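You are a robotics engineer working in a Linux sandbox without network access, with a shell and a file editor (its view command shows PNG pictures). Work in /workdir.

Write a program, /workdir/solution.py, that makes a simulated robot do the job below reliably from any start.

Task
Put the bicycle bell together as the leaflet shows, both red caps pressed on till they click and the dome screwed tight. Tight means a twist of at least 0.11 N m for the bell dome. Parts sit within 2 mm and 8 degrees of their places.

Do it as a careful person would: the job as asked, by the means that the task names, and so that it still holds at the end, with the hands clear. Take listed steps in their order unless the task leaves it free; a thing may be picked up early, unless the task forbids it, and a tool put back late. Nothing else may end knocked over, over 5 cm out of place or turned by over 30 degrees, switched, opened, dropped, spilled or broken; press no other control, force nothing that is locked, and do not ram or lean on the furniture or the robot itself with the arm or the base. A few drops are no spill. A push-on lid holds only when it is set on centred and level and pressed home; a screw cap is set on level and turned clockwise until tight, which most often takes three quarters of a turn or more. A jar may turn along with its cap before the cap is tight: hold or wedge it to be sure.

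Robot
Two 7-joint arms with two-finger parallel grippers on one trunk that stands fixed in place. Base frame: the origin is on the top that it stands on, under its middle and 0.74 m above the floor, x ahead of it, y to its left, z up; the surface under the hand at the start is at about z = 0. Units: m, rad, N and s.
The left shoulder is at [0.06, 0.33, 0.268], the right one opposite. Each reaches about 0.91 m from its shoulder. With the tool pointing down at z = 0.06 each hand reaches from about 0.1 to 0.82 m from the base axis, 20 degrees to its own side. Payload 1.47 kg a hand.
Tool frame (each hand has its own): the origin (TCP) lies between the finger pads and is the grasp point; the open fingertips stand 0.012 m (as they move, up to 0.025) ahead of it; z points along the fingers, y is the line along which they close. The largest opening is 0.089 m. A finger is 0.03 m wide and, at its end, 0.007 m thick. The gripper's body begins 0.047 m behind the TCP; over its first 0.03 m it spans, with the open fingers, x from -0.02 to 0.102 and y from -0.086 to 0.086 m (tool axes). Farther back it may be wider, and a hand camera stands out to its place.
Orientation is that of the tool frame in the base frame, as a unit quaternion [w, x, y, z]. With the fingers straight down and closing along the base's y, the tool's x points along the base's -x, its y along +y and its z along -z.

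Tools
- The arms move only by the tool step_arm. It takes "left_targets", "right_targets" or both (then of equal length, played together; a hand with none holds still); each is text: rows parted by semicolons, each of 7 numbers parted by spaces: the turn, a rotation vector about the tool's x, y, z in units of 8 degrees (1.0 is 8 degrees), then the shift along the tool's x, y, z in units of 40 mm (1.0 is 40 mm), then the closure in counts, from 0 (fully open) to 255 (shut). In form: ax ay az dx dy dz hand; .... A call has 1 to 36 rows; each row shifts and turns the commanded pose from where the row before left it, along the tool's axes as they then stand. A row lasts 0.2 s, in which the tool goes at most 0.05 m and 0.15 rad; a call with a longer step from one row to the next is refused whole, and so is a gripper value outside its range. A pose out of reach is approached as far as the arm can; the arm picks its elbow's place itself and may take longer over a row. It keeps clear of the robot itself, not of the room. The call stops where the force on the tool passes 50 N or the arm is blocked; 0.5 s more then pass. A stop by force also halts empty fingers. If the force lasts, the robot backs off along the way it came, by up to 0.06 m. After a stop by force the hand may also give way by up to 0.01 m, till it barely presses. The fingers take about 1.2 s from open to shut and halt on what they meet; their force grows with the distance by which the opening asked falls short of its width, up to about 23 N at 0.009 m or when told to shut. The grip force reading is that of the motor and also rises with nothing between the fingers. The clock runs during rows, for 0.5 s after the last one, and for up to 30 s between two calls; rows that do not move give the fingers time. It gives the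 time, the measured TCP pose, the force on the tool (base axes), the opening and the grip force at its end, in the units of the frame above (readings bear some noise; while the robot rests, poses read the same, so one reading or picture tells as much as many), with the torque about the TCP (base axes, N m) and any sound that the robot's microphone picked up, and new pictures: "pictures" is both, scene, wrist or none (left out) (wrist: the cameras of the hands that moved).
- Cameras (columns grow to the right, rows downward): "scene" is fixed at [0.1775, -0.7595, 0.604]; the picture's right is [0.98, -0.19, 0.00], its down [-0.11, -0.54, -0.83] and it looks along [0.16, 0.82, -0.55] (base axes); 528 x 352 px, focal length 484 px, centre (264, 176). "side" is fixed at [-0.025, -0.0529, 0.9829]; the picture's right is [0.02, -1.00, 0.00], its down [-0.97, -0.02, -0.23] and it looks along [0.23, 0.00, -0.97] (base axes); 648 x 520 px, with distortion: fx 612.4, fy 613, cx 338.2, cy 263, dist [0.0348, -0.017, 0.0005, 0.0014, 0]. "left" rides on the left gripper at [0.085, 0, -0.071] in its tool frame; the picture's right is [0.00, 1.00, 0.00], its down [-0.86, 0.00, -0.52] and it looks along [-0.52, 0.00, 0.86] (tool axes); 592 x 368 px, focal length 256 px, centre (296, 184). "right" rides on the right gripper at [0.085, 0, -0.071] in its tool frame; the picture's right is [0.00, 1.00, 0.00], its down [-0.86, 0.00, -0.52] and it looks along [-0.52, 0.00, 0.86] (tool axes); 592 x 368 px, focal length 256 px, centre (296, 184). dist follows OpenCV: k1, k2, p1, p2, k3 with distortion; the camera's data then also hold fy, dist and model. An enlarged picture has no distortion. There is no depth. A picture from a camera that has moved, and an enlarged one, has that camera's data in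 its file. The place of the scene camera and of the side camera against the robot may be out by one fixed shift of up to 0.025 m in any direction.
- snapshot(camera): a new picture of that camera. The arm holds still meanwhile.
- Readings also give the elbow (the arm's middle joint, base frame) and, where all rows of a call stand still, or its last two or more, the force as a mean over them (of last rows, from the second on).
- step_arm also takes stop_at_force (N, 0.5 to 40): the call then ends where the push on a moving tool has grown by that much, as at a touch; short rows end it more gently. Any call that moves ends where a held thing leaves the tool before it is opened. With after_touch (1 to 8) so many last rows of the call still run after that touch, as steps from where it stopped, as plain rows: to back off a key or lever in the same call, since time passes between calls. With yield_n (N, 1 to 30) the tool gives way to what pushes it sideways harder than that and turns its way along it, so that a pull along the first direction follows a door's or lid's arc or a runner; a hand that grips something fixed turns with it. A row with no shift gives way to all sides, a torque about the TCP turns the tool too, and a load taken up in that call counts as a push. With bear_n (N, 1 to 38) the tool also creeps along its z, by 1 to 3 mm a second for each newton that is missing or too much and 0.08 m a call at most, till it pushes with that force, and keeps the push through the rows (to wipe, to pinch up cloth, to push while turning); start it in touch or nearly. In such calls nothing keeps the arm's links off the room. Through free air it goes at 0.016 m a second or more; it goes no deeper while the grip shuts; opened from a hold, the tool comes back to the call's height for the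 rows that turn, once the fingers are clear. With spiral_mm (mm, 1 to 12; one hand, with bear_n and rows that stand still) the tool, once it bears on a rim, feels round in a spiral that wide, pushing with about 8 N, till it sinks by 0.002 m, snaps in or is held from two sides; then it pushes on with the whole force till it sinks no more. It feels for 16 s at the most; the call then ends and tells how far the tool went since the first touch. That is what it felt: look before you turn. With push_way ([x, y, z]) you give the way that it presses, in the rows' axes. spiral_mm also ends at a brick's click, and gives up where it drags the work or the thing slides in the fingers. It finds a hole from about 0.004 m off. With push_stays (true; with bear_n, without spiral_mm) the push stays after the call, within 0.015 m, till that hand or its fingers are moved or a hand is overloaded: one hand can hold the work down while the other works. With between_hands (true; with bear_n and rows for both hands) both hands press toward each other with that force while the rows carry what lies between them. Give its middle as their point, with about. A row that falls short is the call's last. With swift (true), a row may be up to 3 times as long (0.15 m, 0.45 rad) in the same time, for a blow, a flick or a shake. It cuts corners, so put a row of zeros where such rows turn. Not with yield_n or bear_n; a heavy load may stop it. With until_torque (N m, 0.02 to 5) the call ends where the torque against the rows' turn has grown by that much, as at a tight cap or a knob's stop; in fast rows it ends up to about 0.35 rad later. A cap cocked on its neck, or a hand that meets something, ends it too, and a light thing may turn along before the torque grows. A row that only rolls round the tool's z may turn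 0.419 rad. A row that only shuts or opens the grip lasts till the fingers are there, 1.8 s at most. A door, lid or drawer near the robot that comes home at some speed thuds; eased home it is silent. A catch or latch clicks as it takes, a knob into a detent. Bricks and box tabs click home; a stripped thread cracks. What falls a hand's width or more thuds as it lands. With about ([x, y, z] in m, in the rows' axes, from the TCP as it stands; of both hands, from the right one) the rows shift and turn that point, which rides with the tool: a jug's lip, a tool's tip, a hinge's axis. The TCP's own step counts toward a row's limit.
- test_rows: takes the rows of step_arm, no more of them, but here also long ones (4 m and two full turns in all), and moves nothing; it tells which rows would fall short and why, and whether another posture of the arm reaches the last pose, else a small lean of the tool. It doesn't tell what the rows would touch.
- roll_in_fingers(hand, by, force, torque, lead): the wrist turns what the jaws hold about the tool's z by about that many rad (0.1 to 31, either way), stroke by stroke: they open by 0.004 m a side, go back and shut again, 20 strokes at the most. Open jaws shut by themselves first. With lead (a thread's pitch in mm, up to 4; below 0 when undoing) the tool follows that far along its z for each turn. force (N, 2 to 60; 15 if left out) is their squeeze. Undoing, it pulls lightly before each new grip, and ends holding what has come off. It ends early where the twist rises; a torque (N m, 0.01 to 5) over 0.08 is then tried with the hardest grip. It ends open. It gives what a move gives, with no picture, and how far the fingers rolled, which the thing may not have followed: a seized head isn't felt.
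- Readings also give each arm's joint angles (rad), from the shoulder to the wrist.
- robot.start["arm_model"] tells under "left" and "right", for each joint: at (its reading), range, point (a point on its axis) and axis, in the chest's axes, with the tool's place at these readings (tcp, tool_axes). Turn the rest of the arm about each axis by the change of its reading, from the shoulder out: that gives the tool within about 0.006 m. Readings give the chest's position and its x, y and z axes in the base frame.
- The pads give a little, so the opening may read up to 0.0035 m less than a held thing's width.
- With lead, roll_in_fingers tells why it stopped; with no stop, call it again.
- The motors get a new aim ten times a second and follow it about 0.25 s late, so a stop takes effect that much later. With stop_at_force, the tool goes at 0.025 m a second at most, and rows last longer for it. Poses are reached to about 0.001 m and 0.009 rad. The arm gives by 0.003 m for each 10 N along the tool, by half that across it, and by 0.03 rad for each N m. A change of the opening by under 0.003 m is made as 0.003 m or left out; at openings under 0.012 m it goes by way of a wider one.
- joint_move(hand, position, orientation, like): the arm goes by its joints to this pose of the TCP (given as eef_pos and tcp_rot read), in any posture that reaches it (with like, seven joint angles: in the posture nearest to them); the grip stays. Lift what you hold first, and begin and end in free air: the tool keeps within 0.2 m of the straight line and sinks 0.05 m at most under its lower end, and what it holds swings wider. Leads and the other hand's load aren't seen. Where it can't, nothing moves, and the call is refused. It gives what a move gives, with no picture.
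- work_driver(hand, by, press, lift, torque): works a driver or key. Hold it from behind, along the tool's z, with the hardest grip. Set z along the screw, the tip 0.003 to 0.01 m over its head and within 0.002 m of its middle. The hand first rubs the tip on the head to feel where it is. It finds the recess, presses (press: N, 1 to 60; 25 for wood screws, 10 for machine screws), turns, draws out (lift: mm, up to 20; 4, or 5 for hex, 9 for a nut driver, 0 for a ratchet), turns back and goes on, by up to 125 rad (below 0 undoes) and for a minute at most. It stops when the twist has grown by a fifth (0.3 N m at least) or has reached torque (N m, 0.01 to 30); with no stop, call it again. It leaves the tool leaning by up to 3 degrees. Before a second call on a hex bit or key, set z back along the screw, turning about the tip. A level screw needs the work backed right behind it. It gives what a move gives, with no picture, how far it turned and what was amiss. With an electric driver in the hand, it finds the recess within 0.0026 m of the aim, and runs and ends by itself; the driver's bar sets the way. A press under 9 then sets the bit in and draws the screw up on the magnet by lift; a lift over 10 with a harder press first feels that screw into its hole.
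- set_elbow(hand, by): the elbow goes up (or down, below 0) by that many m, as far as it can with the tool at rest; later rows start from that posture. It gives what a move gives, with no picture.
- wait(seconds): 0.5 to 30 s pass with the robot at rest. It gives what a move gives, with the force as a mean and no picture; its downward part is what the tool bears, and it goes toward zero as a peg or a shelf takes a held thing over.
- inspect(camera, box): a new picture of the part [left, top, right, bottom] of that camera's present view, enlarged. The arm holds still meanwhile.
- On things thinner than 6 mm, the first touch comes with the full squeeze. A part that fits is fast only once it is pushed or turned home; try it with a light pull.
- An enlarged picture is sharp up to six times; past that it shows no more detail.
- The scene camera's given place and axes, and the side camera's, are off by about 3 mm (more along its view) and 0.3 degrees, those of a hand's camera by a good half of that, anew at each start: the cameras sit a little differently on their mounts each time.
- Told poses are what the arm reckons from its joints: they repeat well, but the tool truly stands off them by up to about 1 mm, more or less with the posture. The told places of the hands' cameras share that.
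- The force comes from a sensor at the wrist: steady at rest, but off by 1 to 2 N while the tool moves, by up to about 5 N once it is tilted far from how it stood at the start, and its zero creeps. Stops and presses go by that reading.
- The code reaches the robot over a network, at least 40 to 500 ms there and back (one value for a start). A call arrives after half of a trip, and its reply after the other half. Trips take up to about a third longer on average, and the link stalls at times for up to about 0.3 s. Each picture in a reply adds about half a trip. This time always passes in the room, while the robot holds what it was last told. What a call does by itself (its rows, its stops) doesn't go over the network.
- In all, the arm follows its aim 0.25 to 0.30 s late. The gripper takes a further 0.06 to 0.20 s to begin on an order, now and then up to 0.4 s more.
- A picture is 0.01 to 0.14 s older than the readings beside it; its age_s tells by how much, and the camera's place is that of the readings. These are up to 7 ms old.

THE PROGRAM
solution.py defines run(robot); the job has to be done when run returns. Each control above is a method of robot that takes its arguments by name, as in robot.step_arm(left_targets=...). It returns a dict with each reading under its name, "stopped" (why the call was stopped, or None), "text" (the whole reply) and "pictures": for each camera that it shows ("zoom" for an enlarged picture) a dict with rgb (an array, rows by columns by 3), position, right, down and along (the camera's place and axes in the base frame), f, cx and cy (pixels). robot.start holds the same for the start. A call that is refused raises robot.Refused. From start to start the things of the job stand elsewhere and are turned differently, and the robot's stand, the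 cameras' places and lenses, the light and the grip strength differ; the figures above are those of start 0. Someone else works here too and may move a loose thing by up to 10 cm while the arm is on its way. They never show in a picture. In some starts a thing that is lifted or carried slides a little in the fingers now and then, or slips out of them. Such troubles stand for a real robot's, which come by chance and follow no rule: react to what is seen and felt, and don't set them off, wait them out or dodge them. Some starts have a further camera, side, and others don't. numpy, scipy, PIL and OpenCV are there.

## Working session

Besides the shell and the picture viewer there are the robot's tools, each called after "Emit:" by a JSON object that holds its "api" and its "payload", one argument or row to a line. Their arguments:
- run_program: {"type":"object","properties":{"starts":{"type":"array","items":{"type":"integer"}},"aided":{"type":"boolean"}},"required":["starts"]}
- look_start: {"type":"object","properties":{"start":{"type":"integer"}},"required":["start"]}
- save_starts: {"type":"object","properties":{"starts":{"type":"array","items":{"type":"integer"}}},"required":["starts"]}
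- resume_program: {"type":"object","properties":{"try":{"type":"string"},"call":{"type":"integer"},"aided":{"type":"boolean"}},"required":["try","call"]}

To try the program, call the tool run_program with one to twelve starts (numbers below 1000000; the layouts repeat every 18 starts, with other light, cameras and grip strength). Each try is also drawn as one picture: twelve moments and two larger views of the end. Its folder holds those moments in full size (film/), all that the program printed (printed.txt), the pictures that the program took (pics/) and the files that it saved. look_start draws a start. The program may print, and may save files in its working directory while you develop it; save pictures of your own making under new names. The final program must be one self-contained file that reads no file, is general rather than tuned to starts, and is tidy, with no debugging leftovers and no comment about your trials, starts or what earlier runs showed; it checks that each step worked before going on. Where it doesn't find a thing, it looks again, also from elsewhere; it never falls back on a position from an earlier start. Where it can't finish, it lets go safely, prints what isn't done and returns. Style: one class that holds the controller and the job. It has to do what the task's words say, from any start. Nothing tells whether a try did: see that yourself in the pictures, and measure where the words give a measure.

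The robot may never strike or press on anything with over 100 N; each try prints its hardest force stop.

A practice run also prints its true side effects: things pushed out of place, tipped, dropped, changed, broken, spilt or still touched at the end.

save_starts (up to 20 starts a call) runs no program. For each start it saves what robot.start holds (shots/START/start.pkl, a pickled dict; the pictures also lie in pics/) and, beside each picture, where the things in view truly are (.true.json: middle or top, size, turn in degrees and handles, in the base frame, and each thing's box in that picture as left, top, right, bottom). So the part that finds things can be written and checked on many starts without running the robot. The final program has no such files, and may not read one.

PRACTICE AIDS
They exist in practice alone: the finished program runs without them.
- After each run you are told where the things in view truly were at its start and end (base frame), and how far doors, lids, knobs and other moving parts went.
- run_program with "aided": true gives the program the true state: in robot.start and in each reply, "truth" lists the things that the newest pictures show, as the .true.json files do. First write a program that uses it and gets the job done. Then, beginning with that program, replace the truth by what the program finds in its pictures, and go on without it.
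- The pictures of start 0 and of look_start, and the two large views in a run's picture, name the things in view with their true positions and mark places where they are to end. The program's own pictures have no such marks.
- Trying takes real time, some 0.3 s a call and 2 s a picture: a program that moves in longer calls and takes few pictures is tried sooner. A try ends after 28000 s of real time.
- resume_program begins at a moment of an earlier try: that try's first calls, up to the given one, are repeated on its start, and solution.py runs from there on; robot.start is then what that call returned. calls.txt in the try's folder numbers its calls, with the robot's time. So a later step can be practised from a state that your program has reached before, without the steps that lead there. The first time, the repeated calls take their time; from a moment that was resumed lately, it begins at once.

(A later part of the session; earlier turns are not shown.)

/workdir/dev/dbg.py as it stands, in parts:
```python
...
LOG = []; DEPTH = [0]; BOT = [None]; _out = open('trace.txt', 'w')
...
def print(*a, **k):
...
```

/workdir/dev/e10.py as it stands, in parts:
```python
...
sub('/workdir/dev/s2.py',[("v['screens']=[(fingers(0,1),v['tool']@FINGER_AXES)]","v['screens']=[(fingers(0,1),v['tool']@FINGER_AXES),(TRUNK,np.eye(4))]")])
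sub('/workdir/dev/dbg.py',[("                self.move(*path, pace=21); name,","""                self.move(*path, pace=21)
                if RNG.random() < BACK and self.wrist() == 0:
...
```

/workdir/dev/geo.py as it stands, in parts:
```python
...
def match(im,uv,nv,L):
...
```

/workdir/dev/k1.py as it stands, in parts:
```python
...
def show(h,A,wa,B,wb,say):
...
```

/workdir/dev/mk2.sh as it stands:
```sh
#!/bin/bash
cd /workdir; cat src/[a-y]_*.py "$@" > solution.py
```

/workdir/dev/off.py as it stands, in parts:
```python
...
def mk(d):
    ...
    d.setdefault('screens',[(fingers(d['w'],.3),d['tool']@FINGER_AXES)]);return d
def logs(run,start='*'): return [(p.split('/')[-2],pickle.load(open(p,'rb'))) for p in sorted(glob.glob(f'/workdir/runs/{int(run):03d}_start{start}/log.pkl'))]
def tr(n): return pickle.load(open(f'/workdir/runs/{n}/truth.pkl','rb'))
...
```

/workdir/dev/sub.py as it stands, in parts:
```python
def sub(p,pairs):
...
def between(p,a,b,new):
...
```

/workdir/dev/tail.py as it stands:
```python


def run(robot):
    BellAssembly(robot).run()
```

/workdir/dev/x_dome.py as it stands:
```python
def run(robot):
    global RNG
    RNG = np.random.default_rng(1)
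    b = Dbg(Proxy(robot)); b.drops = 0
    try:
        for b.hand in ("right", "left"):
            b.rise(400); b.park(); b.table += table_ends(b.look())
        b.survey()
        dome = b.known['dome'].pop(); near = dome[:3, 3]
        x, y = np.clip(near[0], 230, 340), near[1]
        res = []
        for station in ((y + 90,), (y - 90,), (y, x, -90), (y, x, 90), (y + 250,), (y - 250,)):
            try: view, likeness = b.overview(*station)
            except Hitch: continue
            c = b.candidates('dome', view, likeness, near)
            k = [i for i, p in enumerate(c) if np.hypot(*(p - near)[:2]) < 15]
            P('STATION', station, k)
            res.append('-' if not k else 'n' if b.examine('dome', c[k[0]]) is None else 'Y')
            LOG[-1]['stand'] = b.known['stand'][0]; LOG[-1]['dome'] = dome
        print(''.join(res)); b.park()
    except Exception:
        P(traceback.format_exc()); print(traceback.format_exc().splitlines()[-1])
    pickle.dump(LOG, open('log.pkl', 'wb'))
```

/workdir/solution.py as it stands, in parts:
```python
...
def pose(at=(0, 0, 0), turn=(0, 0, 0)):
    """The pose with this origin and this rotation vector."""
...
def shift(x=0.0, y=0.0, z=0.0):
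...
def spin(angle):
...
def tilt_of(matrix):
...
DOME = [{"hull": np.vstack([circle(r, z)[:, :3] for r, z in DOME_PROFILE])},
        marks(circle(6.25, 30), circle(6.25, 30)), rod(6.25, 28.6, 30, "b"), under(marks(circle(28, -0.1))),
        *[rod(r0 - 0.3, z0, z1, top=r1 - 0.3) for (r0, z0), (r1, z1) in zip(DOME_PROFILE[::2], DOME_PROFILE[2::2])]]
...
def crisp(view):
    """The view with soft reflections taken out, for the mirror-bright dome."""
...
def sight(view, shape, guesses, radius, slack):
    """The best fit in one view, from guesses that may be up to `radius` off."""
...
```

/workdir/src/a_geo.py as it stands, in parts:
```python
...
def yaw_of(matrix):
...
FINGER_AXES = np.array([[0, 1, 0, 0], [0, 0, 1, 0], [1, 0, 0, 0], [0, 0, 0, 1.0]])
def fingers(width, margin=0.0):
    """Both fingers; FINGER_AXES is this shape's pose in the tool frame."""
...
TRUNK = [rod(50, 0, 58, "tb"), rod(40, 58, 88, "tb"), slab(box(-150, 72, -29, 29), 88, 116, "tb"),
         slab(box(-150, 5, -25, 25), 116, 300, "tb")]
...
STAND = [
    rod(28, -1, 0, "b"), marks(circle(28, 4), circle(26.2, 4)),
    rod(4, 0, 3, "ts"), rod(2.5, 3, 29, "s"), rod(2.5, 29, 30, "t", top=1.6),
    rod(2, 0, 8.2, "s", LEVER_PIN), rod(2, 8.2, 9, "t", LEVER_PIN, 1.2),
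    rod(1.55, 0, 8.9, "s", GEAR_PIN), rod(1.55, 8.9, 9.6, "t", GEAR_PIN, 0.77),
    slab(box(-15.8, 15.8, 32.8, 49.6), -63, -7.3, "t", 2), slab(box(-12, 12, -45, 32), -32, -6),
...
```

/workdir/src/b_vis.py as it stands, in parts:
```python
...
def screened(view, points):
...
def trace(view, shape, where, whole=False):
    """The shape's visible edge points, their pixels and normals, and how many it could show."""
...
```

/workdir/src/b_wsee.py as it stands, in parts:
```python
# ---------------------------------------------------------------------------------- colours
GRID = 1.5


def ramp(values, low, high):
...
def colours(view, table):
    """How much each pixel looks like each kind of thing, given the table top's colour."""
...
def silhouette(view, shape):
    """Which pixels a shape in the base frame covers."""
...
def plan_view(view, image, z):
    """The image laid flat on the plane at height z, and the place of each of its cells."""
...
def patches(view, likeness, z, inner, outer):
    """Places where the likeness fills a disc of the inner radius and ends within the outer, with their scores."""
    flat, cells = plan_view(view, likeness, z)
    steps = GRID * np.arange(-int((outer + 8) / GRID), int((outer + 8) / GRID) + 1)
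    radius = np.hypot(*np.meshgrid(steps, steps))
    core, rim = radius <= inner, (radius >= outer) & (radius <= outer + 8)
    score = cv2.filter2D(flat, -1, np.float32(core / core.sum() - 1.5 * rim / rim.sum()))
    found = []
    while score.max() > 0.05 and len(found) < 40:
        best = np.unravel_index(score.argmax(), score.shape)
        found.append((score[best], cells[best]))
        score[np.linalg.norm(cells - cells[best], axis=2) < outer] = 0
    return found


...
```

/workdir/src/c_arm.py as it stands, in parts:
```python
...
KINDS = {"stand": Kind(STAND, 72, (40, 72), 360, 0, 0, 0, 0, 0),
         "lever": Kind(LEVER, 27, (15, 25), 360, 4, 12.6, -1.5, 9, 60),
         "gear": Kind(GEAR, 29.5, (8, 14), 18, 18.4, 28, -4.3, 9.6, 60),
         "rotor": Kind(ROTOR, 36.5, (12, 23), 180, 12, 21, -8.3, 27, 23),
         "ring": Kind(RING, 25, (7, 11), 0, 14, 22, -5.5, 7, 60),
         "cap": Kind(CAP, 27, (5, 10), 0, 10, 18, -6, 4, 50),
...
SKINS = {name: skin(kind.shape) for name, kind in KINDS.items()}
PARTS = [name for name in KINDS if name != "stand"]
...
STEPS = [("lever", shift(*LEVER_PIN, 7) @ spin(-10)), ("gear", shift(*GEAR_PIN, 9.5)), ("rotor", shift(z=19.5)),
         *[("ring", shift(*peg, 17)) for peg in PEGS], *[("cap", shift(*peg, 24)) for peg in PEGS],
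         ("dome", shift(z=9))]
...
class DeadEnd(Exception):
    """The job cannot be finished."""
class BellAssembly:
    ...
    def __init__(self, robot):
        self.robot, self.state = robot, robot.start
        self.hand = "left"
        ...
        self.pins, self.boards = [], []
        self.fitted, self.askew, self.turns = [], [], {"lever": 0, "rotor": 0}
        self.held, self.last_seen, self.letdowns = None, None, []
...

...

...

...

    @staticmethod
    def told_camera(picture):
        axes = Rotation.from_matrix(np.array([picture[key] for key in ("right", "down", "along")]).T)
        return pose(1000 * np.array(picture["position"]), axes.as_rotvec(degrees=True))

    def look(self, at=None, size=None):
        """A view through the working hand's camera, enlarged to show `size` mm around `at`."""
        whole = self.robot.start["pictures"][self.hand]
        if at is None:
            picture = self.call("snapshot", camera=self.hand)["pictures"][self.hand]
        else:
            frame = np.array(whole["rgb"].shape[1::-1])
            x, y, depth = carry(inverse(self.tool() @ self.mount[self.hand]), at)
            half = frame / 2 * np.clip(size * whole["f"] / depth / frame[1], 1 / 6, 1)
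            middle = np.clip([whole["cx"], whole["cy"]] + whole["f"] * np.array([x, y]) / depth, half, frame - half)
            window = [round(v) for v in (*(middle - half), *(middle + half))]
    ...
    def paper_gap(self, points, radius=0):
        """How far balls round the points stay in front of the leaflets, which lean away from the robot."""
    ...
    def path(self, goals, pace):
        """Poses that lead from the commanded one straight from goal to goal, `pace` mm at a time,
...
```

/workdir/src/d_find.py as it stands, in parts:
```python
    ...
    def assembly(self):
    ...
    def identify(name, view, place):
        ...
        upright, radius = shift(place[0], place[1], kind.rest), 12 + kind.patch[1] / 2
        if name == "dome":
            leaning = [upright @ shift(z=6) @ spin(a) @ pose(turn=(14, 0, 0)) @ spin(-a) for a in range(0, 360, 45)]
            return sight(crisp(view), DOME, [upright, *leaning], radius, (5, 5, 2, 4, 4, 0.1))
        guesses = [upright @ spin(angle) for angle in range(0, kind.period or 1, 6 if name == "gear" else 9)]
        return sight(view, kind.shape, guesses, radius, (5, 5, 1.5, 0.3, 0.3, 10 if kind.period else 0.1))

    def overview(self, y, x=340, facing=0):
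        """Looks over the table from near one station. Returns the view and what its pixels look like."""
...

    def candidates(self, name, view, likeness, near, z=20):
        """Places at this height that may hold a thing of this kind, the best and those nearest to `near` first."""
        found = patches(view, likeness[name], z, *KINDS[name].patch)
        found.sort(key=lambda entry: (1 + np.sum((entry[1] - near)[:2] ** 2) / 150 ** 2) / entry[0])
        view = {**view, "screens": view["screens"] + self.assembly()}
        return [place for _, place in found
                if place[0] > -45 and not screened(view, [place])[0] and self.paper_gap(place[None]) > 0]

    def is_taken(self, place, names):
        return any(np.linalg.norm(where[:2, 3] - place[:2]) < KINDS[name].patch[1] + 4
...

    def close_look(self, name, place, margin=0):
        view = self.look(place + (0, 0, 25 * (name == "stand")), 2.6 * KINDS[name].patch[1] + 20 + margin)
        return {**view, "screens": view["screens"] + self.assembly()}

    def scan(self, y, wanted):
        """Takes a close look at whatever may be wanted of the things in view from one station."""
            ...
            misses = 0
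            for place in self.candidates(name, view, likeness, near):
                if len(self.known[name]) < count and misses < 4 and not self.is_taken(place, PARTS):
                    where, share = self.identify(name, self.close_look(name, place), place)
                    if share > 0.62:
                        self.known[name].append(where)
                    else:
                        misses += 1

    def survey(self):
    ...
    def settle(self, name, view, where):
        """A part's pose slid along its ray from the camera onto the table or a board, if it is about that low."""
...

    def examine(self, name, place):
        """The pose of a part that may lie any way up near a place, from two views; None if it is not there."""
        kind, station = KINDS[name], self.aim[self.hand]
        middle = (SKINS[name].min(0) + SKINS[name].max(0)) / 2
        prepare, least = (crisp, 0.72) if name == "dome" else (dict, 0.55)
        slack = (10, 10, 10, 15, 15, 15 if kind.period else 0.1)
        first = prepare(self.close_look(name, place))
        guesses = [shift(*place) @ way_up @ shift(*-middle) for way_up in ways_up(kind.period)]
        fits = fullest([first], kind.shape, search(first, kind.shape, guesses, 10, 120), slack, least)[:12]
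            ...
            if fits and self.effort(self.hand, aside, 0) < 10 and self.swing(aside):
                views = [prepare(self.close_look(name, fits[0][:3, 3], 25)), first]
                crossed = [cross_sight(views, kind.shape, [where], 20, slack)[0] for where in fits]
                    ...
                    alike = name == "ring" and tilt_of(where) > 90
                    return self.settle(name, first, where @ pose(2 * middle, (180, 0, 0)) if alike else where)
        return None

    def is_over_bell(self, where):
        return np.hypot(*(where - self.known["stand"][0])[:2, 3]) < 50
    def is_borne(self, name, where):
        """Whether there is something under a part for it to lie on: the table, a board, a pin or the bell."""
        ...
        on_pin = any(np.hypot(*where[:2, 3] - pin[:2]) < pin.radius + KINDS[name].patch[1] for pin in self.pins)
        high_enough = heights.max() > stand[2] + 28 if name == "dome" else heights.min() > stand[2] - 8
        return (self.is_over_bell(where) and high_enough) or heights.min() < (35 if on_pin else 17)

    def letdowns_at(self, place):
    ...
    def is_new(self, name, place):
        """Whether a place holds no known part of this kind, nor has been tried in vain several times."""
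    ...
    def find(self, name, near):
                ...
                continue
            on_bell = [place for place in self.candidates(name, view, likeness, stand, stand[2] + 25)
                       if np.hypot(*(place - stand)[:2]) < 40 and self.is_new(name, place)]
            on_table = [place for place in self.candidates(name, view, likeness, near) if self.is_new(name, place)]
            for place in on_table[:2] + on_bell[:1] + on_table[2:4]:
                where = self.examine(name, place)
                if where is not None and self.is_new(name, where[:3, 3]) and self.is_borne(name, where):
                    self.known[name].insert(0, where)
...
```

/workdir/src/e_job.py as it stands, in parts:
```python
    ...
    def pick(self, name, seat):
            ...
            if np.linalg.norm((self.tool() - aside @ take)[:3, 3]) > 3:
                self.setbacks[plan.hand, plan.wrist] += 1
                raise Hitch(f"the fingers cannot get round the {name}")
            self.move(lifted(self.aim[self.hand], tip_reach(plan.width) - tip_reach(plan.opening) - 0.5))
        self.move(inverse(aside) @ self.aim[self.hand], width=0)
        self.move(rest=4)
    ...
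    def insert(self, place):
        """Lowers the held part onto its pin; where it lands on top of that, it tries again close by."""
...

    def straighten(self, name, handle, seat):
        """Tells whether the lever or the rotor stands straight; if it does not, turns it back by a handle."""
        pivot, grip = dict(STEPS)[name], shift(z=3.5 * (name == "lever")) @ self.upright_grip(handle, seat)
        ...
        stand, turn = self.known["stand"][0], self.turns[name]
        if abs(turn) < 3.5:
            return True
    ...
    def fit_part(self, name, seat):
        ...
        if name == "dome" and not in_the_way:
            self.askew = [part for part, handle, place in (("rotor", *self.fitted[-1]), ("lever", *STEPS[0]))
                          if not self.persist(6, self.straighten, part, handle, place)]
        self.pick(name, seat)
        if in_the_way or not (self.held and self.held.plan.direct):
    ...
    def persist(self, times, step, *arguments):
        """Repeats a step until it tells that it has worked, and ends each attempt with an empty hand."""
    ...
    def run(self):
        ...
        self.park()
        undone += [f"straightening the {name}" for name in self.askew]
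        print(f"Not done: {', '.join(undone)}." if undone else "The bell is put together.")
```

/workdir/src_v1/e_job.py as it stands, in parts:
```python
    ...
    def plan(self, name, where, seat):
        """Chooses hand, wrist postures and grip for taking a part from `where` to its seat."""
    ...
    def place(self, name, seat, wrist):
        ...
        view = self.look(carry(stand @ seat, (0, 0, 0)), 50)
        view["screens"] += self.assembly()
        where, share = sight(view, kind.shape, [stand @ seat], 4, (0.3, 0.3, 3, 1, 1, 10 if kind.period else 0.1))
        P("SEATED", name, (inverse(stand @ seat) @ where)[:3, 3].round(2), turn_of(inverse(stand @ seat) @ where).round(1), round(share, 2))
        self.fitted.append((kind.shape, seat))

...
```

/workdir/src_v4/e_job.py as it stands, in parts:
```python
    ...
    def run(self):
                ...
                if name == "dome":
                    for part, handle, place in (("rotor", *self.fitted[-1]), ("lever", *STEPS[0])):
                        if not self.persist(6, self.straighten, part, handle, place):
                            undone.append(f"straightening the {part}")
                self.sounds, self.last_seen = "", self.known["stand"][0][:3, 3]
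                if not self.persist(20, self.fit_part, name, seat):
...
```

View /workdir/v/d1.png

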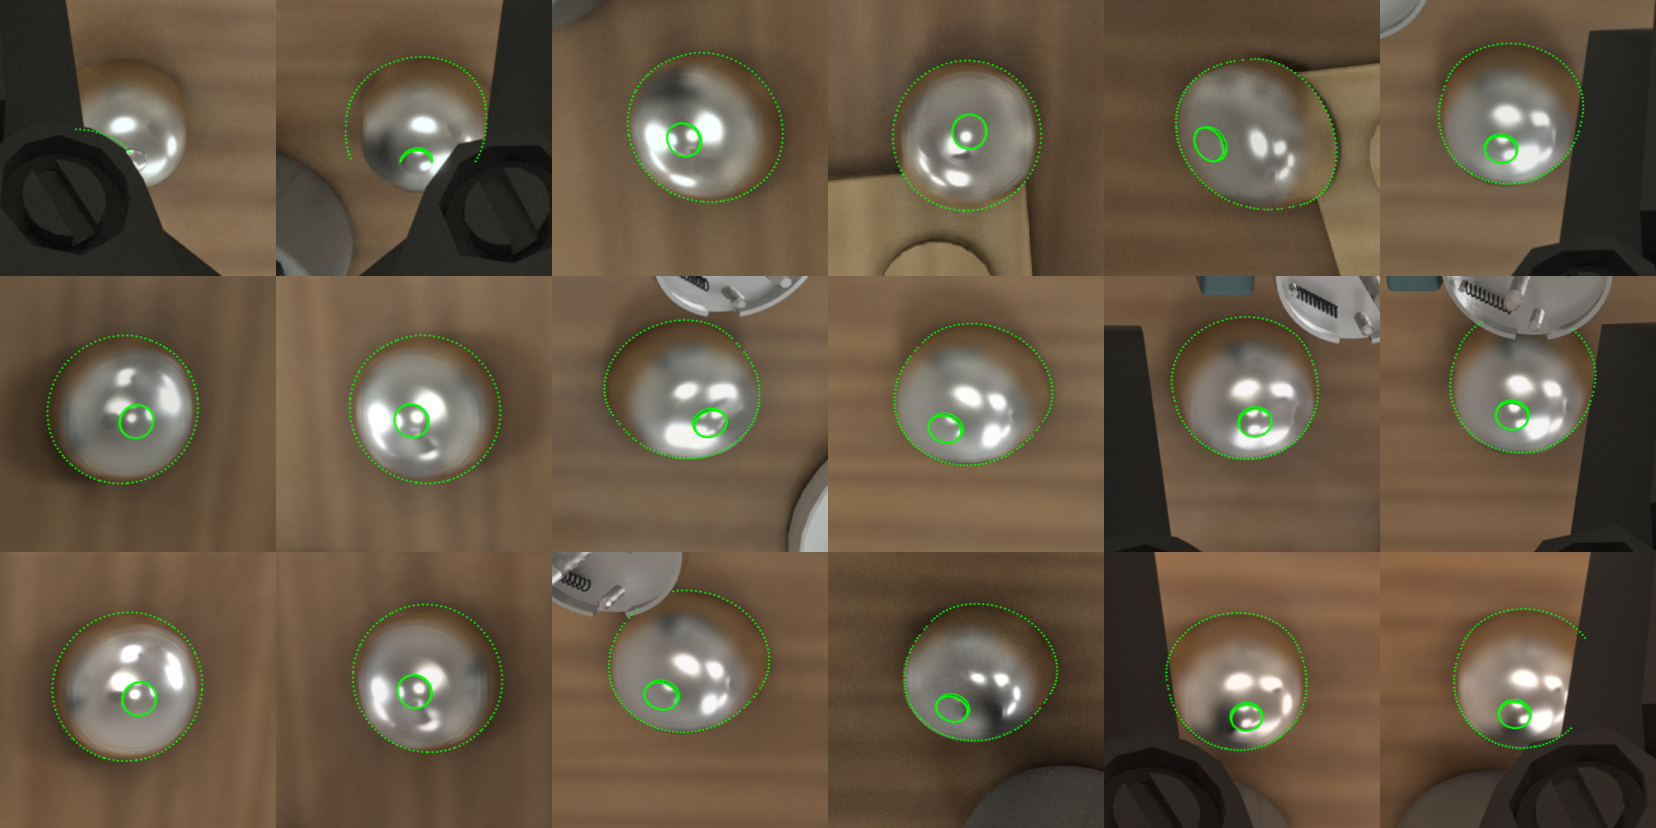

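```bash
cd /workdir; python - <<'E'
import glob,re,numpy as np
T=[];F=[]
for f in sorted(glob.glob('runs/0[234]*/trace.txt')):
    rows=[]
    for l in open(f):
        if l.startswith('== pick'): break
        m=re.match(r'\s+sight dome v\[\d+\] at \[(.*?)\].* q (\S+)',l)
        if m: rows.append((np.array(m.group(1).split(),float),float(m.group(2))))
    good=[r for r in rows if r[1]>0.62]
    if not good: 
        if rows: print(f,'no dome in survey',[r[1] for r in rows])
        continue
    p=good[0][0]
    for q,s in rows: (T if np.hypot(*(q-p)[:2])<12 else F).append((s,f,q.round()))
print(len(T),np.percentile([t[0] for t in T],[0,5,10,25,50,75]))
print(len(F),np.percentile([t[0] for t in F],[50,75,90,95,99,100]))
for x in sorted(F,key=lambda x:-x[0])[:8]: print(x)
E
```

```text
122 [0.55  0.61  0.661 0.71  0.87  0.93 ]
30 [0.465  0.54   0.571  0.5855 0.5971 0.6   ]
(0.6, 'runs/031_start400/trace.txt', array([ 207., -100.,   11.]))
(0.59, 'runs/033_start406/trace.txt', array([154., 582.,  14.]))
(0.58, 'runs/035_start604/trace.txt', array([156., 580.,  14.]))
(0.57, 'runs/045_start604/trace.txt', array([155., 583.,  13.]))
(0.56, 'runs/036_start601/trace.txt', array([197.,  92.,  11.]))
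(0.56, 'runs/046_start604/trace.txt', array([155., 578.,  14.]))
(0.54, 'runs/033_start407/trace.txt', array([189., 108.,  13.]))
(0.54, 'runs/035_start601/trace.txt', array([198.,  92.,  12.]))
```

```bash
cd /workdir; ls -la runs/*/log.pkl | awk '{print $9, int($5/1e6)}' | sed 's/runs\///; s/\/log.pkl//' | tr '\n' ';'; cat > dev/d2.py <<'E'
from off import *
import re
for n,L in logs(46):
    d0=[d for d in L if 'dome' in d][0]; dome,stand=d0['dome'],d0['stand']
    print(n); col=None
    for i,d in enumerate(L):
        if d['name']!='overview': continue
        v=mk(d); v['screens']=[(fingers(0,1),v['tool']@FINGER_AXES),(STAND,stand)]
        if abs(yaw_of(v['tool']))<5: col=np.median(np.float32(v['rgb'][60:230]).reshape(-1,3),0)+4
        lk=colours(v,col)['dome']*(1-silhouette(v,TRUNK))
        flat,cells=plan_view(v,lk,20)
        t=[];f=[]
        for s,p in patches(v,lk,20,21,33):
            if p[0]<-45 or screened(v,[p])[0]: continue
            fill=flat[np.linalg.norm(cells-p,axis=2)<21].mean()
            (t if np.hypot(*(p-dome[:3,3])[:2])<15 else f).append('%.2f/%.2f'%(s,fill)+('S' if np.hypot(*(p-stand[:3,3])[:2])<90 else ''))
        print('  ',i,'T',*t,' F',*f[:7])
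E
cd dev; python d2.py
```

```text
005_start0 2;006_start0 30;007_start0 8;009_start3 4;010_start18 5;010_start31 5;011_start109 9;011_start112 9;011_start114 9;011_start117 9;011_start118 9;011_start121 9;011_start123 9;011_start125 9;014_start0 39;016_start0 1;018_start10 15;018_start13 24;018_start7 20;019_start0 1;020_start4 34;022_start10 17;028_start200 12;028_start203 12;028_start205 12;028_start206 14;028_start217 13;028_start229 11;030_start206 31;045_start607 36;046_start602 20;046_start604 24;046_start607 21;046_start608 21;046_start611 24;046_start612 22;046_start602
   4 T 1.00/1.00  F 0.57/0.89 0.39/0.97S 0.37/0.93 0.31/0.99 0.31/0.91 0.24/0.67 0.23/0.23
   16 T  F 0.62/0.98 0.57/0.90 0.51/0.99 0.49/0.87 0.43/0.75 0.34/1.00 0.31/0.31
   19 T 0.84/0.84  F 0.57/0.67 0.45/0.95 0.45/0.99 0.38/0.73 0.33/0.47 0.30/1.00 0.25/0.25
   21 T 0.98/0.98  F 0.75/1.00 0.52/0.58 0.51/0.98 0.50/0.78 0.50/0.99 0.49/0.50 0.45/0.48
   23 T 1.00/1.00  F 0.42/0.84 0.38/0.43 0.30/1.00 0.30/0.77 0.29/0.99 0.21/0.99 0.20/0.93
   26 T 0.99/0.99  F 0.38/0.98 0.36/0.94 0.34/0.97 0.26/0.90 0.26/0.26 0.25/0.99 0.21/0.77
   28 T 1.00/1.00  F 0.52/0.88 0.42/0.98 0.42/0.64 0.41/0.97 0.40/0.98 0.33/0.92S 0.30/0.95
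046_start604
   4 T 1.00/1.00  F 0.69/1.00 0.49/0.78 0.48/0.97 0.46/0.57 0.45/0.98 0.44/1.00 0.41/0.99
   17 T 1.00/1.00  F 0.56/0.98 0.52/0.97 0.46/0.98 0.44/1.00 0.43/0.45 0.43/0.69 0.32/0.91
   19 T 1.00/1.00  F 0.59/1.00 0.57/0.91 0.48/0.99 0.45/0.94 0.43/0.97 0.40/1.00 0.33/0.61
   22 T 1.00/1.00  F 0.66/1.00 0.50/0.98 0.47/0.99 0.46/0.72 0.42/0.43 0.42/1.00 0.37/0.99
   26 T 1.00/1.00  F 0.34/0.99 0.29/0.71 0.28/0.28 0.19/0.93 0.17/0.97 0.17/0.95 0.16/0.97
   29 T 1.00/1.00  F 0.36/0.99 0.33/0.99 0.32/0.96 0.26/0.98 0.23/0.23 0.18/0.99 0.18/0.78
   31 T 1.00/1.00  F 0.53/0.88 0.38/0.72 0.37/0.99 0.34/0.96 0.32/1.00 0.27/0.76 0.23/0.42
   34 T 0.98/0.98  F 0.64/0.89 0.59/0.92 0.47/0.66 0.43/0.96 0.41/0.94 0.40/0.96 0.39/0.97
046_start607
   4 T 1.00/1.00  F 0.44/0.98 0.43/0.44 0.40/0.74 0.39/0.93 0.38/0.98 0.36/1.00 0.36/0.99
   16 T 0.88/1.00  F 0.62/0.74 0.49/0.98 0.46/0.95 0.38/0.56 0.29/0.30 0.29/0.91 0.22/0.97
   19 T 0.99/1.00  F 0.69/0.90 0.54/1.00 0.44/0.49 0.40/1.00 0.37/0.99 0.33/0.95 0.30/0.30
   23 T 1.00/1.00  F 0.44/0.88 0.33/1.00 0.22/0.64 0.19/0.98 0.18/0.93 0.16/0.98 0.14/0.98
   25 T 1.00/1.00  F 0.37/1.00 0.33/0.98 0.33/0.81 0.29/0.99 0.25/0.73 0.19/0.97 0.16/0.16
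   27 T 0.98/1.00  F 0.53/0.81 0.52/1.00 0.49/0.87 0.42/1.00 0.37/0.91 0.30/0.30 0.23/1.00
   31 T 1.00/1.00  F 0.47/0.47 0.45/0.98 0.42/0.43 0.39/0.98 0.38/0.99 0.37/0.90 0.37/0.99
046_start608
   4 T 0.91/0.98  F 0.67/1.00 0.52/1.00 0.46/0.46 0.44/0.94 0.43/0.56 0.42/0.43 0.39/0.99
   18 T 0.79/0.99  F 0.46/0.96 0.42/0.48 0.38/1.00 0.33/0.42 0.32/0.32 0.32/0.99 0.30/0.89
   20 T 0.97/0.99  F 0.47/0.99 0.39/0.79 0.37/0.91 0.26/0.26 0.20/0.79 0.20/0.98 0.19/0.19
   22 T 0.79/1.00  F 0.70/0.90 0.59/0.88 0.47/0.89 0.46/0.98 0.43/0.50 0.39/0.38 0.36/0.37
   24 T 1.00/1.00  F 0.36/0.83 0.23/0.68 0.22/0.99 0.22/0.99 0.19/0.67S 0.17/0.97 0.17/0.97
   26 T 1.00/1.00  F 0.28/0.99 0.26/0.27 0.24/0.99 0.23/0.74 0.19/0.32S 0.18/0.93 0.18/0.71
   28 T 1.00/1.00  F 0.48/0.90 0.43/0.97 0.34/0.97 0.31/0.97 0.26/0.98 0.24/0.24 0.21/0.96
   31 T 0.89/0.98  F 0.53/0.72 0.53/1.00 0.44/0.46 0.42/0.99 0.41/0.55 0.40/0.99 0.40/0.99
046_start611
   4 T 1.00/1.00  F 0.54/0.95 0.42/1.00 0.35/1.00 0.34/0.98 0.31/0.99 0.25/0.25 0.23/0.45
   17 T 1.00/1.00  F 0.47/1.00 0.46/0.98 0.43/0.91 0.40/0.41 0.38/0.43 0.30/0.99 0.29/0.29
   19 T 0.99/1.00  F 0.45/0.91 0.42/0.98 0.34/0.35 0.28/0.99 0.26/0.26 0.24/0.24 0.21/0.78
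   22 T 1.00/1.00  F 0.47/0.97 0.46/0.94 0.46/0.97 0.41/0.42 0.38/0.92 0.37/0.98 0.32/0.32
   25 T 1.00/1.00  F 0.32/0.95 0.29/0.70 0.28/0.99 0.23/0.98 0.23/0.67 0.21/0.51 0.20/0.98
   28 T 1.00/1.00  F 0.30/0.99 0.26/0.98 0.23/0.23 0.23/0.94 0.22/0.90 0.18/0.64 0.13/0.95
   31 T 1.00/1.00  F 0.67/0.94 0.61/0.93 0.42/0.98 0.36/0.99 0.33/0.62 0.27/0.52 0.25/0.90
   34 T 0.99/0.99  F 0.49/0.65 0.48/0.95 0.42/0.93 0.41/0.93 0.37/0.36 0.34/0.92 0.33/0.99
046_start612
   4 T 1.00/0.99  F 0.45/0.98 0.40/0.99 0.37/0.97 0.37/0.81 0.35/0.98S 0.33/0.35 0.25/0.99
   16 T  F 0.61/0.88 0.48/0.48 0.45/0.96 0.35/0.96 0.28/0.57 0.26/0.26 0.25/0.50
   18 T 1.00/1.00  F 0.39/0.97 0.34/0.99 0.33/0.43 0.33/0.98 0.27/0.51 0.27/0.50 0.26/0.26
   22 T 1.00/1.00  F 0.58/0.59 0.45/0.95 0.43/0.47 0.37/0.89 0.32/0.93 0.27/0.76 0.26/0.26
   24 T 1.00/1.00  F 0.39/0.89 0.32/0.97 0.25/0.98 0.18/0.98 0.15/0.86 0.14/0.52 0.14/0.93
   26 T 0.99/0.99  F 0.36/0.94 0.32/0.99 0.29/0.94 0.27/0.98 0.25/0.25 0.22/0.96 0.18/0.93
   28 T 0.99/0.99  F 0.57/0.97 0.36/0.91 0.34/0.95S 0.31/1.00 0.30/0.81 0.26/0.77 0.24/0.24
   32 T 0.98/0.98  F 0.66/0.66 0.59/0.80 0.54/0.79 0.52/0.96 0.51/0.93 0.46/0.48 0.46/0.99
```

```bash
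cd /workdir; grep -l "straightening" runs/0*/printed.txt; echo --; grep -c "cannot get to the bell" runs/0[34]*/trace.txt runs/0[34]*/printed.txt | grep -v ":0"; echo --; grep -h "TURN straighten" runs/0[34]*/trace.txt | awk '{a=$4<0?-$4:$4; k=$3" "(a<3.5?"ok":a<7?"3.5-7":">7"); c[k]++} END{for(k in c) print k,c[k]}'; cat dev/sub.py
```

```text
runs/045_start608/printed.txt
--
runs/036_start606/trace.txt:1
--
rotor ok 25
lever ok 28
rotor >7 2
rotor 3.5-7 8
def sub(p,pairs):
    s=open(p).read()
    for a,b in pairs:
        assert s.count(a)==1,(p,a,s.count(a))
        s=s.replace(a,b)
    open(p,'w').write(s)
def between(p,a,b,new):
    s=open(p).read(); assert s.count(a)==1,(p,a,s.count(a))
    i=s.index(a); j=len(s) if b is None else s.index(b,i)
    open(p,'w').write(s[:i]+new+s[j:])
```

```bash
cd /workdir; cat > /tmp/ed.py <<'E'
import sys; sys.path.insert(0,'dev')
from sub import sub, between
between('src/d_find.py','''    @staticmethod
    def identify(''','    def overview(','''    @staticmethod
    def identify(name, view, patch):
        """The pose of a thing of this kind that stands upright at a patch of its colour; None if there is none.
        The dome's edges are faint, so the better its patch, the fewer of them need to show."""
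        kind = KINDS[name]
        upright, radius = shift(*patch.place[:2], kind.rest), 12 + kind.patch[1] / 2
        if name == "dome":
            leaning = [upright @ shift(z=6) @ spin(a) @ pose(turn=(14, 0, 0)) @ spin(-a) for a in range(0, 360, 45)]
            where, share = sight(view, DOME, [upright, *leaning], radius, (5, 5, 2, 4, 4, 0.1))
            return where if share > 0.77 - 0.22 * patch.score else None
        guesses = [upright @ spin(angle) for angle in range(0, kind.period or 1, 6 if name == "gear" else 9)]
        where, share = sight(view, kind.shape, guesses, radius, (5, 5, 1.5, 0.3, 0.3, 10 if kind.period else 0.1))
        return where if share > 0.62 else None

''')
between('src/d_find.py','    def candidates(','    def is_taken(','''    def candidates(self, name, view, likeness, near, z=20):
        """Patches at this height that may be a thing of this kind, the best and those nearest to `near` first."""
        found = patches(view, likeness[name], z, *KINDS[name].patch)
        found.sort(key=lambda patch: (1 + np.sum((patch.place - near)[:2] ** 2) / 150 ** 2) / patch.score)
        view = {**view, "screens": view["screens"] + self.assembly()}
        return [Patch(score, place) for score, place in found
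                if place[0] > -45 and not screened(view, [place])[0] and self.paper_gap(place[None]) > 0]

''')
sub('src/d_find.py',[
('''        return {**view, "screens": view["screens"] + self.assembly()}

    def scan''','''        view["screens"] += self.assembly()
        return crisp(view) if name == "dome" else view

    def scan'''),
('''            for place in self.candidates(name, view, likeness, near):
                if len(self.known[name]) < count and misses < 4 and not self.is_taken(place, PARTS):
                    where, share = self.identify(name, self.close_look(name, place), place)
                    if share > 0.62:
                        self.known[name].append(where)
                    else:
                        misses += 1
''','''            for patch in self.candidates(name, view, likeness, near):
                if len(self.known[name]) < count and misses < 4 and not self.is_taken(patch.place, PARTS):
                    where = self.identify(name, self.close_look(name, patch.place), patch)
                    if where is None:
                        misses += 1
                    else:
                        self.known[name].append(where)
'''),
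('''    def examine(self, name, place):
        """The pose of a part that may lie any way up near a place, from two views; None if it is not there."""
        kind, station = KINDS[name], self.aim[self.hand]
        middle = (SKINS[name].min(0) + SKINS[name].max(0)) / 2
        prepare, least = (crisp, 0.72) if name == "dome" else (dict, 0.55)
        slack = (10, 10, 10, 15, 15, 15 if kind.period else 0.1)
        first = prepare(self.close_look(name, place))
''','''    def examine(self, name, patch):
        """The pose of a part that may lie any way up at a patch, from two views; None if it is not there.
        For a dome that stands upright on the table one view will do."""
        kind, place, station = KINDS[name], patch.place, self.aim[self.hand]
        middle = (SKINS[name].min(0) + SKINS[name].max(0)) / 2
        slack, least = (10, 10, 10, 15, 15, 15 if kind.period else 0.1), 0.72 if name == "dome" else 0.55
        first = self.close_look(name, place)
'''),
('views = [prepare(self.close_look(name, fits[0][:3, 3], 25)), first]','views = [self.close_look(name, fits[0][:3, 3], 25), first]'),
('''if alike else where)
        return None
''','''if alike else where)
        where = self.identify(name, first, patch) if name == "dome" and not self.is_over_bell(shift(*place)) else None
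        return None if where is None else self.settle(name, first, where)
'''),
('''        high_enough = heights.max() > stand[2] + 28 if name == "dome" else heights.min() > stand[2] - 8
        return (self.is_over_bell(where) and high_enough) or heights.min() < (35 if on_pin else 17)
''','''        if name == "dome":
            perched = heights.max() > stand[2] + 28 and tilt_of(where) < 60
        else:
            perched = heights.min() > stand[2] - 8
        return (perched and self.is_over_bell(where)) or heights.min() < (35 if on_pin else 17)
'''),
('''            on_bell = [place for place in self.candidates(name, view, likeness, stand, stand[2] + 25)
                       if np.hypot(*(place - stand)[:2]) < 40 and self.is_new(name, place)]
            on_table = [place for place in self.candidates(name, view, likeness, near) if self.is_new(name, place)]
            for place in on_table[:2] + on_bell[:1] + on_table[2:4]:
                where = self.examine(name, place)
''','''            on_bell = [patch for patch in self.candidates(name, view, likeness, stand, stand[2] + 25)
                       if np.hypot(*(patch.place - stand)[:2]) < 40 and self.is_new(name, patch.place)]
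            on_table = [patch for patch in self.candidates(name, view, likeness, near)
                        if self.is_new(name, patch.place)]
            for patch in on_table[:2] + on_bell[:1] + on_table[2:4]:
                where = self.examine(name, patch)
'''),
])
sub('src/b_wsee.py',[('GRID = 1.5\n','GRID = 1.5\nPatch = namedtuple("Patch", "score place")\n'),
('found.append((score[best], cells[best]))','found.append(Patch(score[best], cells[best]))')])
sub('src/c_arm.py',[('self.fitted, self.askew, self.turns = [], [], {"lever": 0, "rotor": 0}','self.fitted, self.turns = [], {"lever": 0, "rotor": 0}')])
sub('src/e_job.py',[
('''                self.setbacks[plan.hand, plan.wrist] += 1
                raise Hitch''','''                self.setbacks[plan.hand, plan.wrist] += 1
                if not self.state["stopped"]:
                    self.known[name].insert(0, where)
                raise Hitch'''),
('''    def straighten(self, name, handle, seat):
        """Tells whether the lever or the rotor stands straight; if it does not, turns it back by a handle."""''',
'''    def straighten(self, name, handle, seat, tolerance):
        """Tells whether the lever or the rotor stands straight; if it does not, turns it back by a handle."""'''),
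('if abs(turn) < 3.5:','if abs(turn) < tolerance:'),
('''            self.askew = [part for part, handle, place in (("rotor", *self.fitted[-1]), ("lever", *STEPS[0]))
                          if not self.persist(6, self.straighten, part, handle, place)]
''','''            for part, handle, place in (("rotor", *self.fitted[-1]), ("lever", *STEPS[0])):
                if not any(self.persist(4, self.straighten, part, handle, place, tolerance) for tolerance in (3.5, 7)):
                    raise DeadEnd(f"the {part} does not stand straight on the bell")
'''),
('''        undone += [f"straightening the {name}" for name in self.askew]
''',''),
])
sub('dev/dbg.py',[('''    def examine(self, name, place):
        DEPTH[0] += 1; n = len(LOG)
        try: r = super().examine(name, place)''','''    def examine(self, name, patch):
        DEPTH[0] += 1; n = len(LOG); place = patch.place
        try: r = super().examine(name, patch)''')])
sub('dev/x_dome.py',[('np.hypot(*(p - near)[:2]) < 15]','np.hypot(*(p.place - near)[:2]) < 15]'),
("            LOG[-1]['stand']","""            for i, p in enumerate(c[:4]):
                if i not in k:
                    w = b.examine('dome', p)
                    if w is not None and b.is_borne('dome', w): res.append('(F%s)' % w[:3, 3].round())
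            LOG[-1]['stand']""")])
E
python /tmp/ed.py; grep -n "identify\|askew\|candidates(" src/*.py | cut -c1-150; sed "s/^DROP = {.*}; LAST/DROP = {}; LAST/" dev/dbg.py > dev/dbg0.py; dev/mk2.sh dev/tail.py; awk 'length>120' solution.py;  dev/mk2.sh dev/dbg0.py dev/x_dome.py; python -m py_compile solution.py
```

```text
src/d_find.py:28:    def identify(name, view, patch):
src/d_find.py:62:    def candidates(self, name, view, likeness, near, z=20):
src/d_find.py:88:            for patch in self.candidates(name, view, likeness, near):
src/d_find.py:90:                    where = self.identify(name, self.close_look(name, patch.place), patch)
src/d_find.py:143:        where = self.identify(name, first, patch) if name == "dome" and not self.is_over_bell(shift(*place)) else None
src/d_find.py:175:            on_bell = [patch for patch in self.candidates(name, view, likeness, stand, stand[2] + 25)
src/d_find.py:177:            on_table = [patch for patch in self.candidates(name, view, likeness, near)
src/e_job.py:58:        each with the width there and a cost for contacts that are askew or near the pads' edges."""
```

Emit:
{"api": "run_program", "payload": {
  "starts": [608,607,612,602,604,601]
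}}

```text
start 608: the program ran to its end; ended at 182 s after 89 calls; force stops 0; side effects: none; picture: runs/047_start608/film.png
truly, at the start (base frame, m): thumb lever middle [0.238, 0.603, 0.027], turned -121.0 degrees; white gear middle [0.186, 0.636, 0.025], turned -121.0 degrees; yellow striker rotor middle [0.145, 0.66, 0.029], turned -121.0 degrees; brass striker ring middle [0.267, 0.331, 0.024], turned -75.0 degrees; brass striker ring middle [0.281, 0.281, 0.024], turned -75.0 degrees; red peg cap middle [0.223, 0.319, 0.024], turned -75.0 degrees; red peg cap middle [0.236, 0.269, 0.024], turned -75.0 degrees; bell dome middle [0.144, 0.46, 0.015], turned 98.0 degrees; red knurled ring middle [0.293, 0.048, 0.026], turned -90.0 degrees; cassette leaflet middle [0.504, -0.12, 0.133], turned -90.0 degrees; rusty sprocket middle [0.293, 0.128, 0.026], turned -90.0 degrees; gold sprocket middle [0.217, 0.088, 0.026], turned -90.0 degrees; new silver sprocket middle [0.217, 0.012, 0.026], turned -90.0 degrees; sprocket board middle [0.255, 0.088, 0.014], turned -90.0 degrees; gear board middle [0.196, 0.63, 0.014], turned -121.0 degrees; black sprocket middle [0.217, 0.164, 0.026], turned -90.0 degrees
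truly, at the end (base frame, m): thumb lever middle [0.238, 0.603, 0.027], turned -121.0 degrees; white gear middle [0.186, 0.636, 0.025], turned -121.0 degrees; yellow striker rotor middle [0.145, 0.66, 0.029], turned -121.0 degrees; brass striker ring middle [0.267, 0.331, 0.024], turned -75.0 degrees; brass striker ring middle [0.281, 0.281, 0.024], turned -75.0 degrees; red peg cap middle [0.223, 0.319, 0.024], turned -75.0 degrees; red peg cap middle [0.236, 0.269, 0.024], turned -75.0 degrees; bell dome middle [0.144, 0.46, 0.015], turned 98.0 degrees
YYYYYY

start 607: the program ran to its end; ended at 168 s after 79 calls; force stops 0; side effects: none; picture: runs/047_start607/film.png
truly, at the start (base frame, m): thumb lever middle [0.292, 0.657, 0.027], turned -71.0 degrees; white gear middle [0.233, 0.639, 0.025], turned -71.0 degrees; yellow striker rotor middle [0.188, 0.624, 0.029], turned -71.0 degrees; brass striker ring middle [0.27, 0.359, 0.024], turned -84.0 degrees; brass striker ring middle [0.275, 0.308, 0.024], turned -84.0 degrees; red peg cap middle [0.224, 0.354, 0.024], turned -84.0 degrees; red peg cap middle [0.23, 0.303, 0.024], turned -84.0 degrees; bell dome middle [0.13, 0.456, 0.015], turned -179.0 degrees; cassette leaflet middle [0.504, -0.07, 0.133], turned -90.0 degrees; red knurled ring middle [0.293, 0.098, 0.026], turned -90.0 degrees; gear board middle [0.245, 0.643, 0.014], turned -71.0 degrees; new silver sprocket middle [0.217, 0.062, 0.026], turned -90.0 degrees; rusty sprocket middle [0.293, 0.178, 0.026], turned -90.0 degrees; gold sprocket middle [0.217, 0.138, 0.026], turned -90.0 degrees; sprocket board middle [0.255, 0.138, 0.014], turned -90.0 degrees; black sprocket middle [0.217, 0.214, 0.026], turned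 -90.0 degrees
truly, at the end (base frame, m): thumb lever middle [0.292, 0.657, 0.027], turned -71.0 degrees; white gear middle [0.233, 0.639, 0.025], turned -71.0 degrees; yellow striker rotor middle [0.188, 0.624, 0.029], turned -71.0 degrees; brass striker ring middle [0.27, 0.359, 0.024], turned -84.0 degrees; brass striker ring middle [0.275, 0.308, 0.024], turned -84.0 degrees; red peg cap middle [0.224, 0.354, 0.024], turned -84.0 degrees; red peg cap middle [0.23, 0.303, 0.024], turned -84.0 degrees; bell dome middle [0.13, 0.456, 0.015], turned -179.0 degrees
YYYYYY

start 612: the program ran to its end; ended at 175 s after 83 calls; force stops 0; side effects: none; picture: runs/047_start612/film.png
truly, at the start (base frame, m): thumb lever middle [0.3, 0.122, 0.027], turned -97.0 degrees; white gear middle [0.239, 0.132, 0.025], turned -97.0 degrees; yellow striker rotor middle [0.192, 0.138, 0.029], turned -97.0 degrees; brass striker ring middle [0.2, -0.179, 0.024], turned -95.0 degrees; brass striker ring middle [0.195, -0.231, 0.024], turned -95.0 degrees; red peg cap middle [0.154, -0.175, 0.024], turned -95.0 degrees; red peg cap middle [0.149, -0.227, 0.024], turned -95.0 degrees; bell dome middle [0.102, -0.016, 0.015], turned 172.0 degrees; bell leaflet middle [0.499, -0.132, 0.133], turned -88.0 degrees; rusty sprocket middle [0.293, -0.372, 0.026], turned -90.0 degrees; black sprocket middle [0.217, -0.336, 0.026], turned -90.0 degrees; red knurled ring middle [0.293, -0.452, 0.026], turned -90.0 degrees; gold sprocket middle [0.217, -0.412, 0.026], turned -90.0 degrees; gear board middle [0.251, 0.13, 0.014], turned -97.0 degrees; sprocket board middle [0.255, -0.412, 0.014], turned -90.0 degrees; dome board middle [0.214, -0.207,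 0.013], turned -95.0 degrees
truly, at the end (base frame, m): thumb lever middle [0.3, 0.122, 0.027], turned -97.0 degrees; white gear middle [0.239, 0.132, 0.025], turned -97.0 degrees; yellow striker rotor middle [0.192, 0.138, 0.029], turned -97.0 degrees; brass striker ring middle [0.2, -0.179, 0.024], turned -95.0 degrees; brass striker ring middle [0.195, -0.231, 0.024], turned -95.0 degrees; red peg cap middle [0.154, -0.175, 0.024], turned -95.0 degrees; red peg cap middle [0.149, -0.227, 0.024], turned -95.0 degrees; bell dome middle [0.102, -0.016, 0.015], turned 172.0 degrees
YYYYYY

start 602: the program ran to its end; ended at 170 s after 80 calls; force stops 0; side effects: none; picture: runs/047_start602/film.png
truly, at the start (base frame, m): thumb lever middle [0.272, 0.08, 0.027], turned -105.0 degrees; white gear middle [0.214, 0.098, 0.025], turned -105.0 degrees; yellow striker rotor middle [0.167, 0.111, 0.029], turned -105.0 degrees; brass striker ring middle [0.255, -0.161, 0.024], turned -67.0 degrees; brass striker ring middle [0.276, -0.209, 0.024], turned -67.0 degrees; red peg cap middle [0.213, -0.179, 0.024], turned -67.0 degrees; red peg cap middle [0.233, -0.227, 0.024], turned -67.0 degrees; bell dome middle [0.066, -0.088, 0.015], turned -78.0 degrees; bell leaflet middle [0.545, 0.011, 0.133], turned -79.0 degrees; rusty sprocket middle [0.293, -0.372, 0.026], turned -90.0 degrees; red knurled ring middle [0.293, -0.452, 0.026], turned -90.0 degrees; black sprocket middle [0.217, -0.336, 0.026], turned -90.0 degrees; sprocket board middle [0.255, -0.412, 0.014], turned -90.0 degrees; gold sprocket middle [0.217, -0.412, 0.026], turned -90.0 degrees; gear board middle [0.225, 0.095, 0.014], turned -105.0 degrees; cassette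 leaflet middle [0.504, -0.62, 0.133], turned -90.0 degrees
truly, at the end (base frame, m): thumb lever middle [0.272, 0.08, 0.027], turned -105.0 degrees; white gear middle [0.214, 0.098, 0.025], turned -105.0 degrees; yellow striker rotor middle [0.167, 0.111, 0.029], turned -105.0 degrees; brass striker ring middle [0.255, -0.161, 0.024], turned -67.0 degrees; brass striker ring middle [0.276, -0.209, 0.024], turned -67.0 degrees; red peg cap middle [0.213, -0.179, 0.024], turned -67.0 degrees; red peg cap middle [0.233, -0.227, 0.024], turned -67.0 degrees; bell dome middle [0.066, -0.088, 0.015], turned -78.0 degrees
nYYYY

start 604: the program ran to its end; ended at 154 s after 81 calls; force stops 0; side effects: none; picture: runs/047_start604/film.png
truly, at the start (base frame, m): thumb lever middle [0.25, 0.61, 0.027], turned -78.0 degrees; white gear middle [0.189, 0.599, 0.025], turned -78.0 degrees; yellow striker rotor middle [0.142, 0.59, 0.029], turned -78.0 degrees; brass striker ring middle [0.28, 0.309, 0.024], turned -84.0 degrees; brass striker ring middle [0.286, 0.258, 0.024], turned -84.0 degrees; red peg cap middle [0.234, 0.305, 0.024], turned -84.0 degrees; red peg cap middle [0.24, 0.253, 0.024], turned -84.0 degrees; bell dome middle [0.358, 0.358, 0.021], turned -138.0 degrees; red knurled ring middle [0.293, 0.048, 0.026], turned -90.0 degrees; cassette leaflet middle [0.504, -0.12, 0.133], turned -90.0 degrees; rusty sprocket middle [0.293, 0.128, 0.026], turned -90.0 degrees; new silver sprocket middle [0.217, 0.012, 0.026], turned -90.0 degrees; gold sprocket middle [0.217, 0.088, 0.026], turned -90.0 degrees; sprocket board middle [0.255, 0.088, 0.014], turned -90.0 degrees; black sprocket middle [0.217, 0.164, 0.026],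 turned -90.0 degrees; dome board middle [0.299, 0.285, 0.013], turned -84.0 degrees
truly, at the end (base frame, m): thumb lever middle [0.25, 0.61, 0.027], turned -78.0 degrees; white gear middle [0.189, 0.599, 0.025], turned -78.0 degrees; yellow striker rotor middle [0.142, 0.59, 0.029], turned -78.0 degrees; brass striker ring middle [0.28, 0.309, 0.024], turned -84.0 degrees; brass striker ring middle [0.286, 0.258, 0.024], turned -84.0 degrees; red peg cap middle [0.234, 0.305, 0.024], turned -84.0 degrees; red peg cap middle [0.24, 0.253, 0.024], turned -84.0 degrees; bell dome middle [0.358, 0.358, 0.021], turned -138.0 degrees
YYYYYY

start 601: the program ran to its end; ended at 168 s after 81 calls; force stops 0; side effects: none; picture: runs/047_start601/film.png
truly, at the start (base frame, m): thumb lever middle [0.291, 0.131, 0.027], turned -69.0 degrees; white gear middle [0.233, 0.111, 0.025], turned -69.0 degrees; yellow striker rotor middle [0.188, 0.094, 0.029], turned -69.0 degrees; brass striker ring middle [0.248, -0.193, 0.024], turned -93.0 degrees; brass striker ring middle [0.246, -0.245, 0.024], turned -93.0 degrees; red peg cap middle [0.202, -0.191, 0.024], turned -93.0 degrees; red peg cap middle [0.2, -0.243, 0.024], turned -93.0 degrees; bell dome middle [0.081, -0.164, 0.015], turned -27.0 degrees; bell leaflet middle [0.515, 0.009, 0.133], turned -101.0 degrees; gear board middle [0.244, 0.116, 0.014], turned -69.0 degrees; rusty sprocket middle [0.293, -0.372, 0.026], turned -90.0 degrees; black sprocket middle [0.217, -0.336, 0.026], turned -90.0 degrees; dome board middle [0.263, -0.22, 0.013], turned -93.0 degrees; red knurled ring middle [0.293, -0.452, 0.026], turned -90.0 degrees; gold sprocket middle [0.217, -0.412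, 0.026], turned -90.0 degrees; sprocket board middle [0.255, -0.412, 0.014], turned -90.0 degrees
truly, at the end (base frame, m): thumb lever middle [0.291, 0.131, 0.027], turned -69.0 degrees; white gear middle [0.233, 0.111, 0.025], turned -69.0 degrees; yellow striker rotor middle [0.188, 0.094, 0.029], turned -69.0 degrees; brass striker ring middle [0.248, -0.193, 0.024], turned -93.0 degrees; brass striker ring middle [0.246, -0.245, 0.024], turned -93.0 degrees; red peg cap middle [0.202, -0.191, 0.024], turned -93.0 degrees; red peg cap middle [0.2, -0.243, 0.024], turned -93.0 degrees; bell dome middle [0.081, -0.164, 0.015], turned -27.0 degrees
YYYYY
```

```bash
cd /workdir; rm -rf src_v10; cp -r src src_v10; dev/mk2.sh dev/tail.py; cp solution.py dev/clean_v5.py; sed "s/^DROP = {.*}; LAST/DROP = {'gear': 1, 'rotor': 1, 'dome': 1}; LAST/" dev/dbg.py > dev/dbg1.py; dev/mk2.sh dev/dbg1.py; python -m py_compile solution.py
```

```text
(no output)
```

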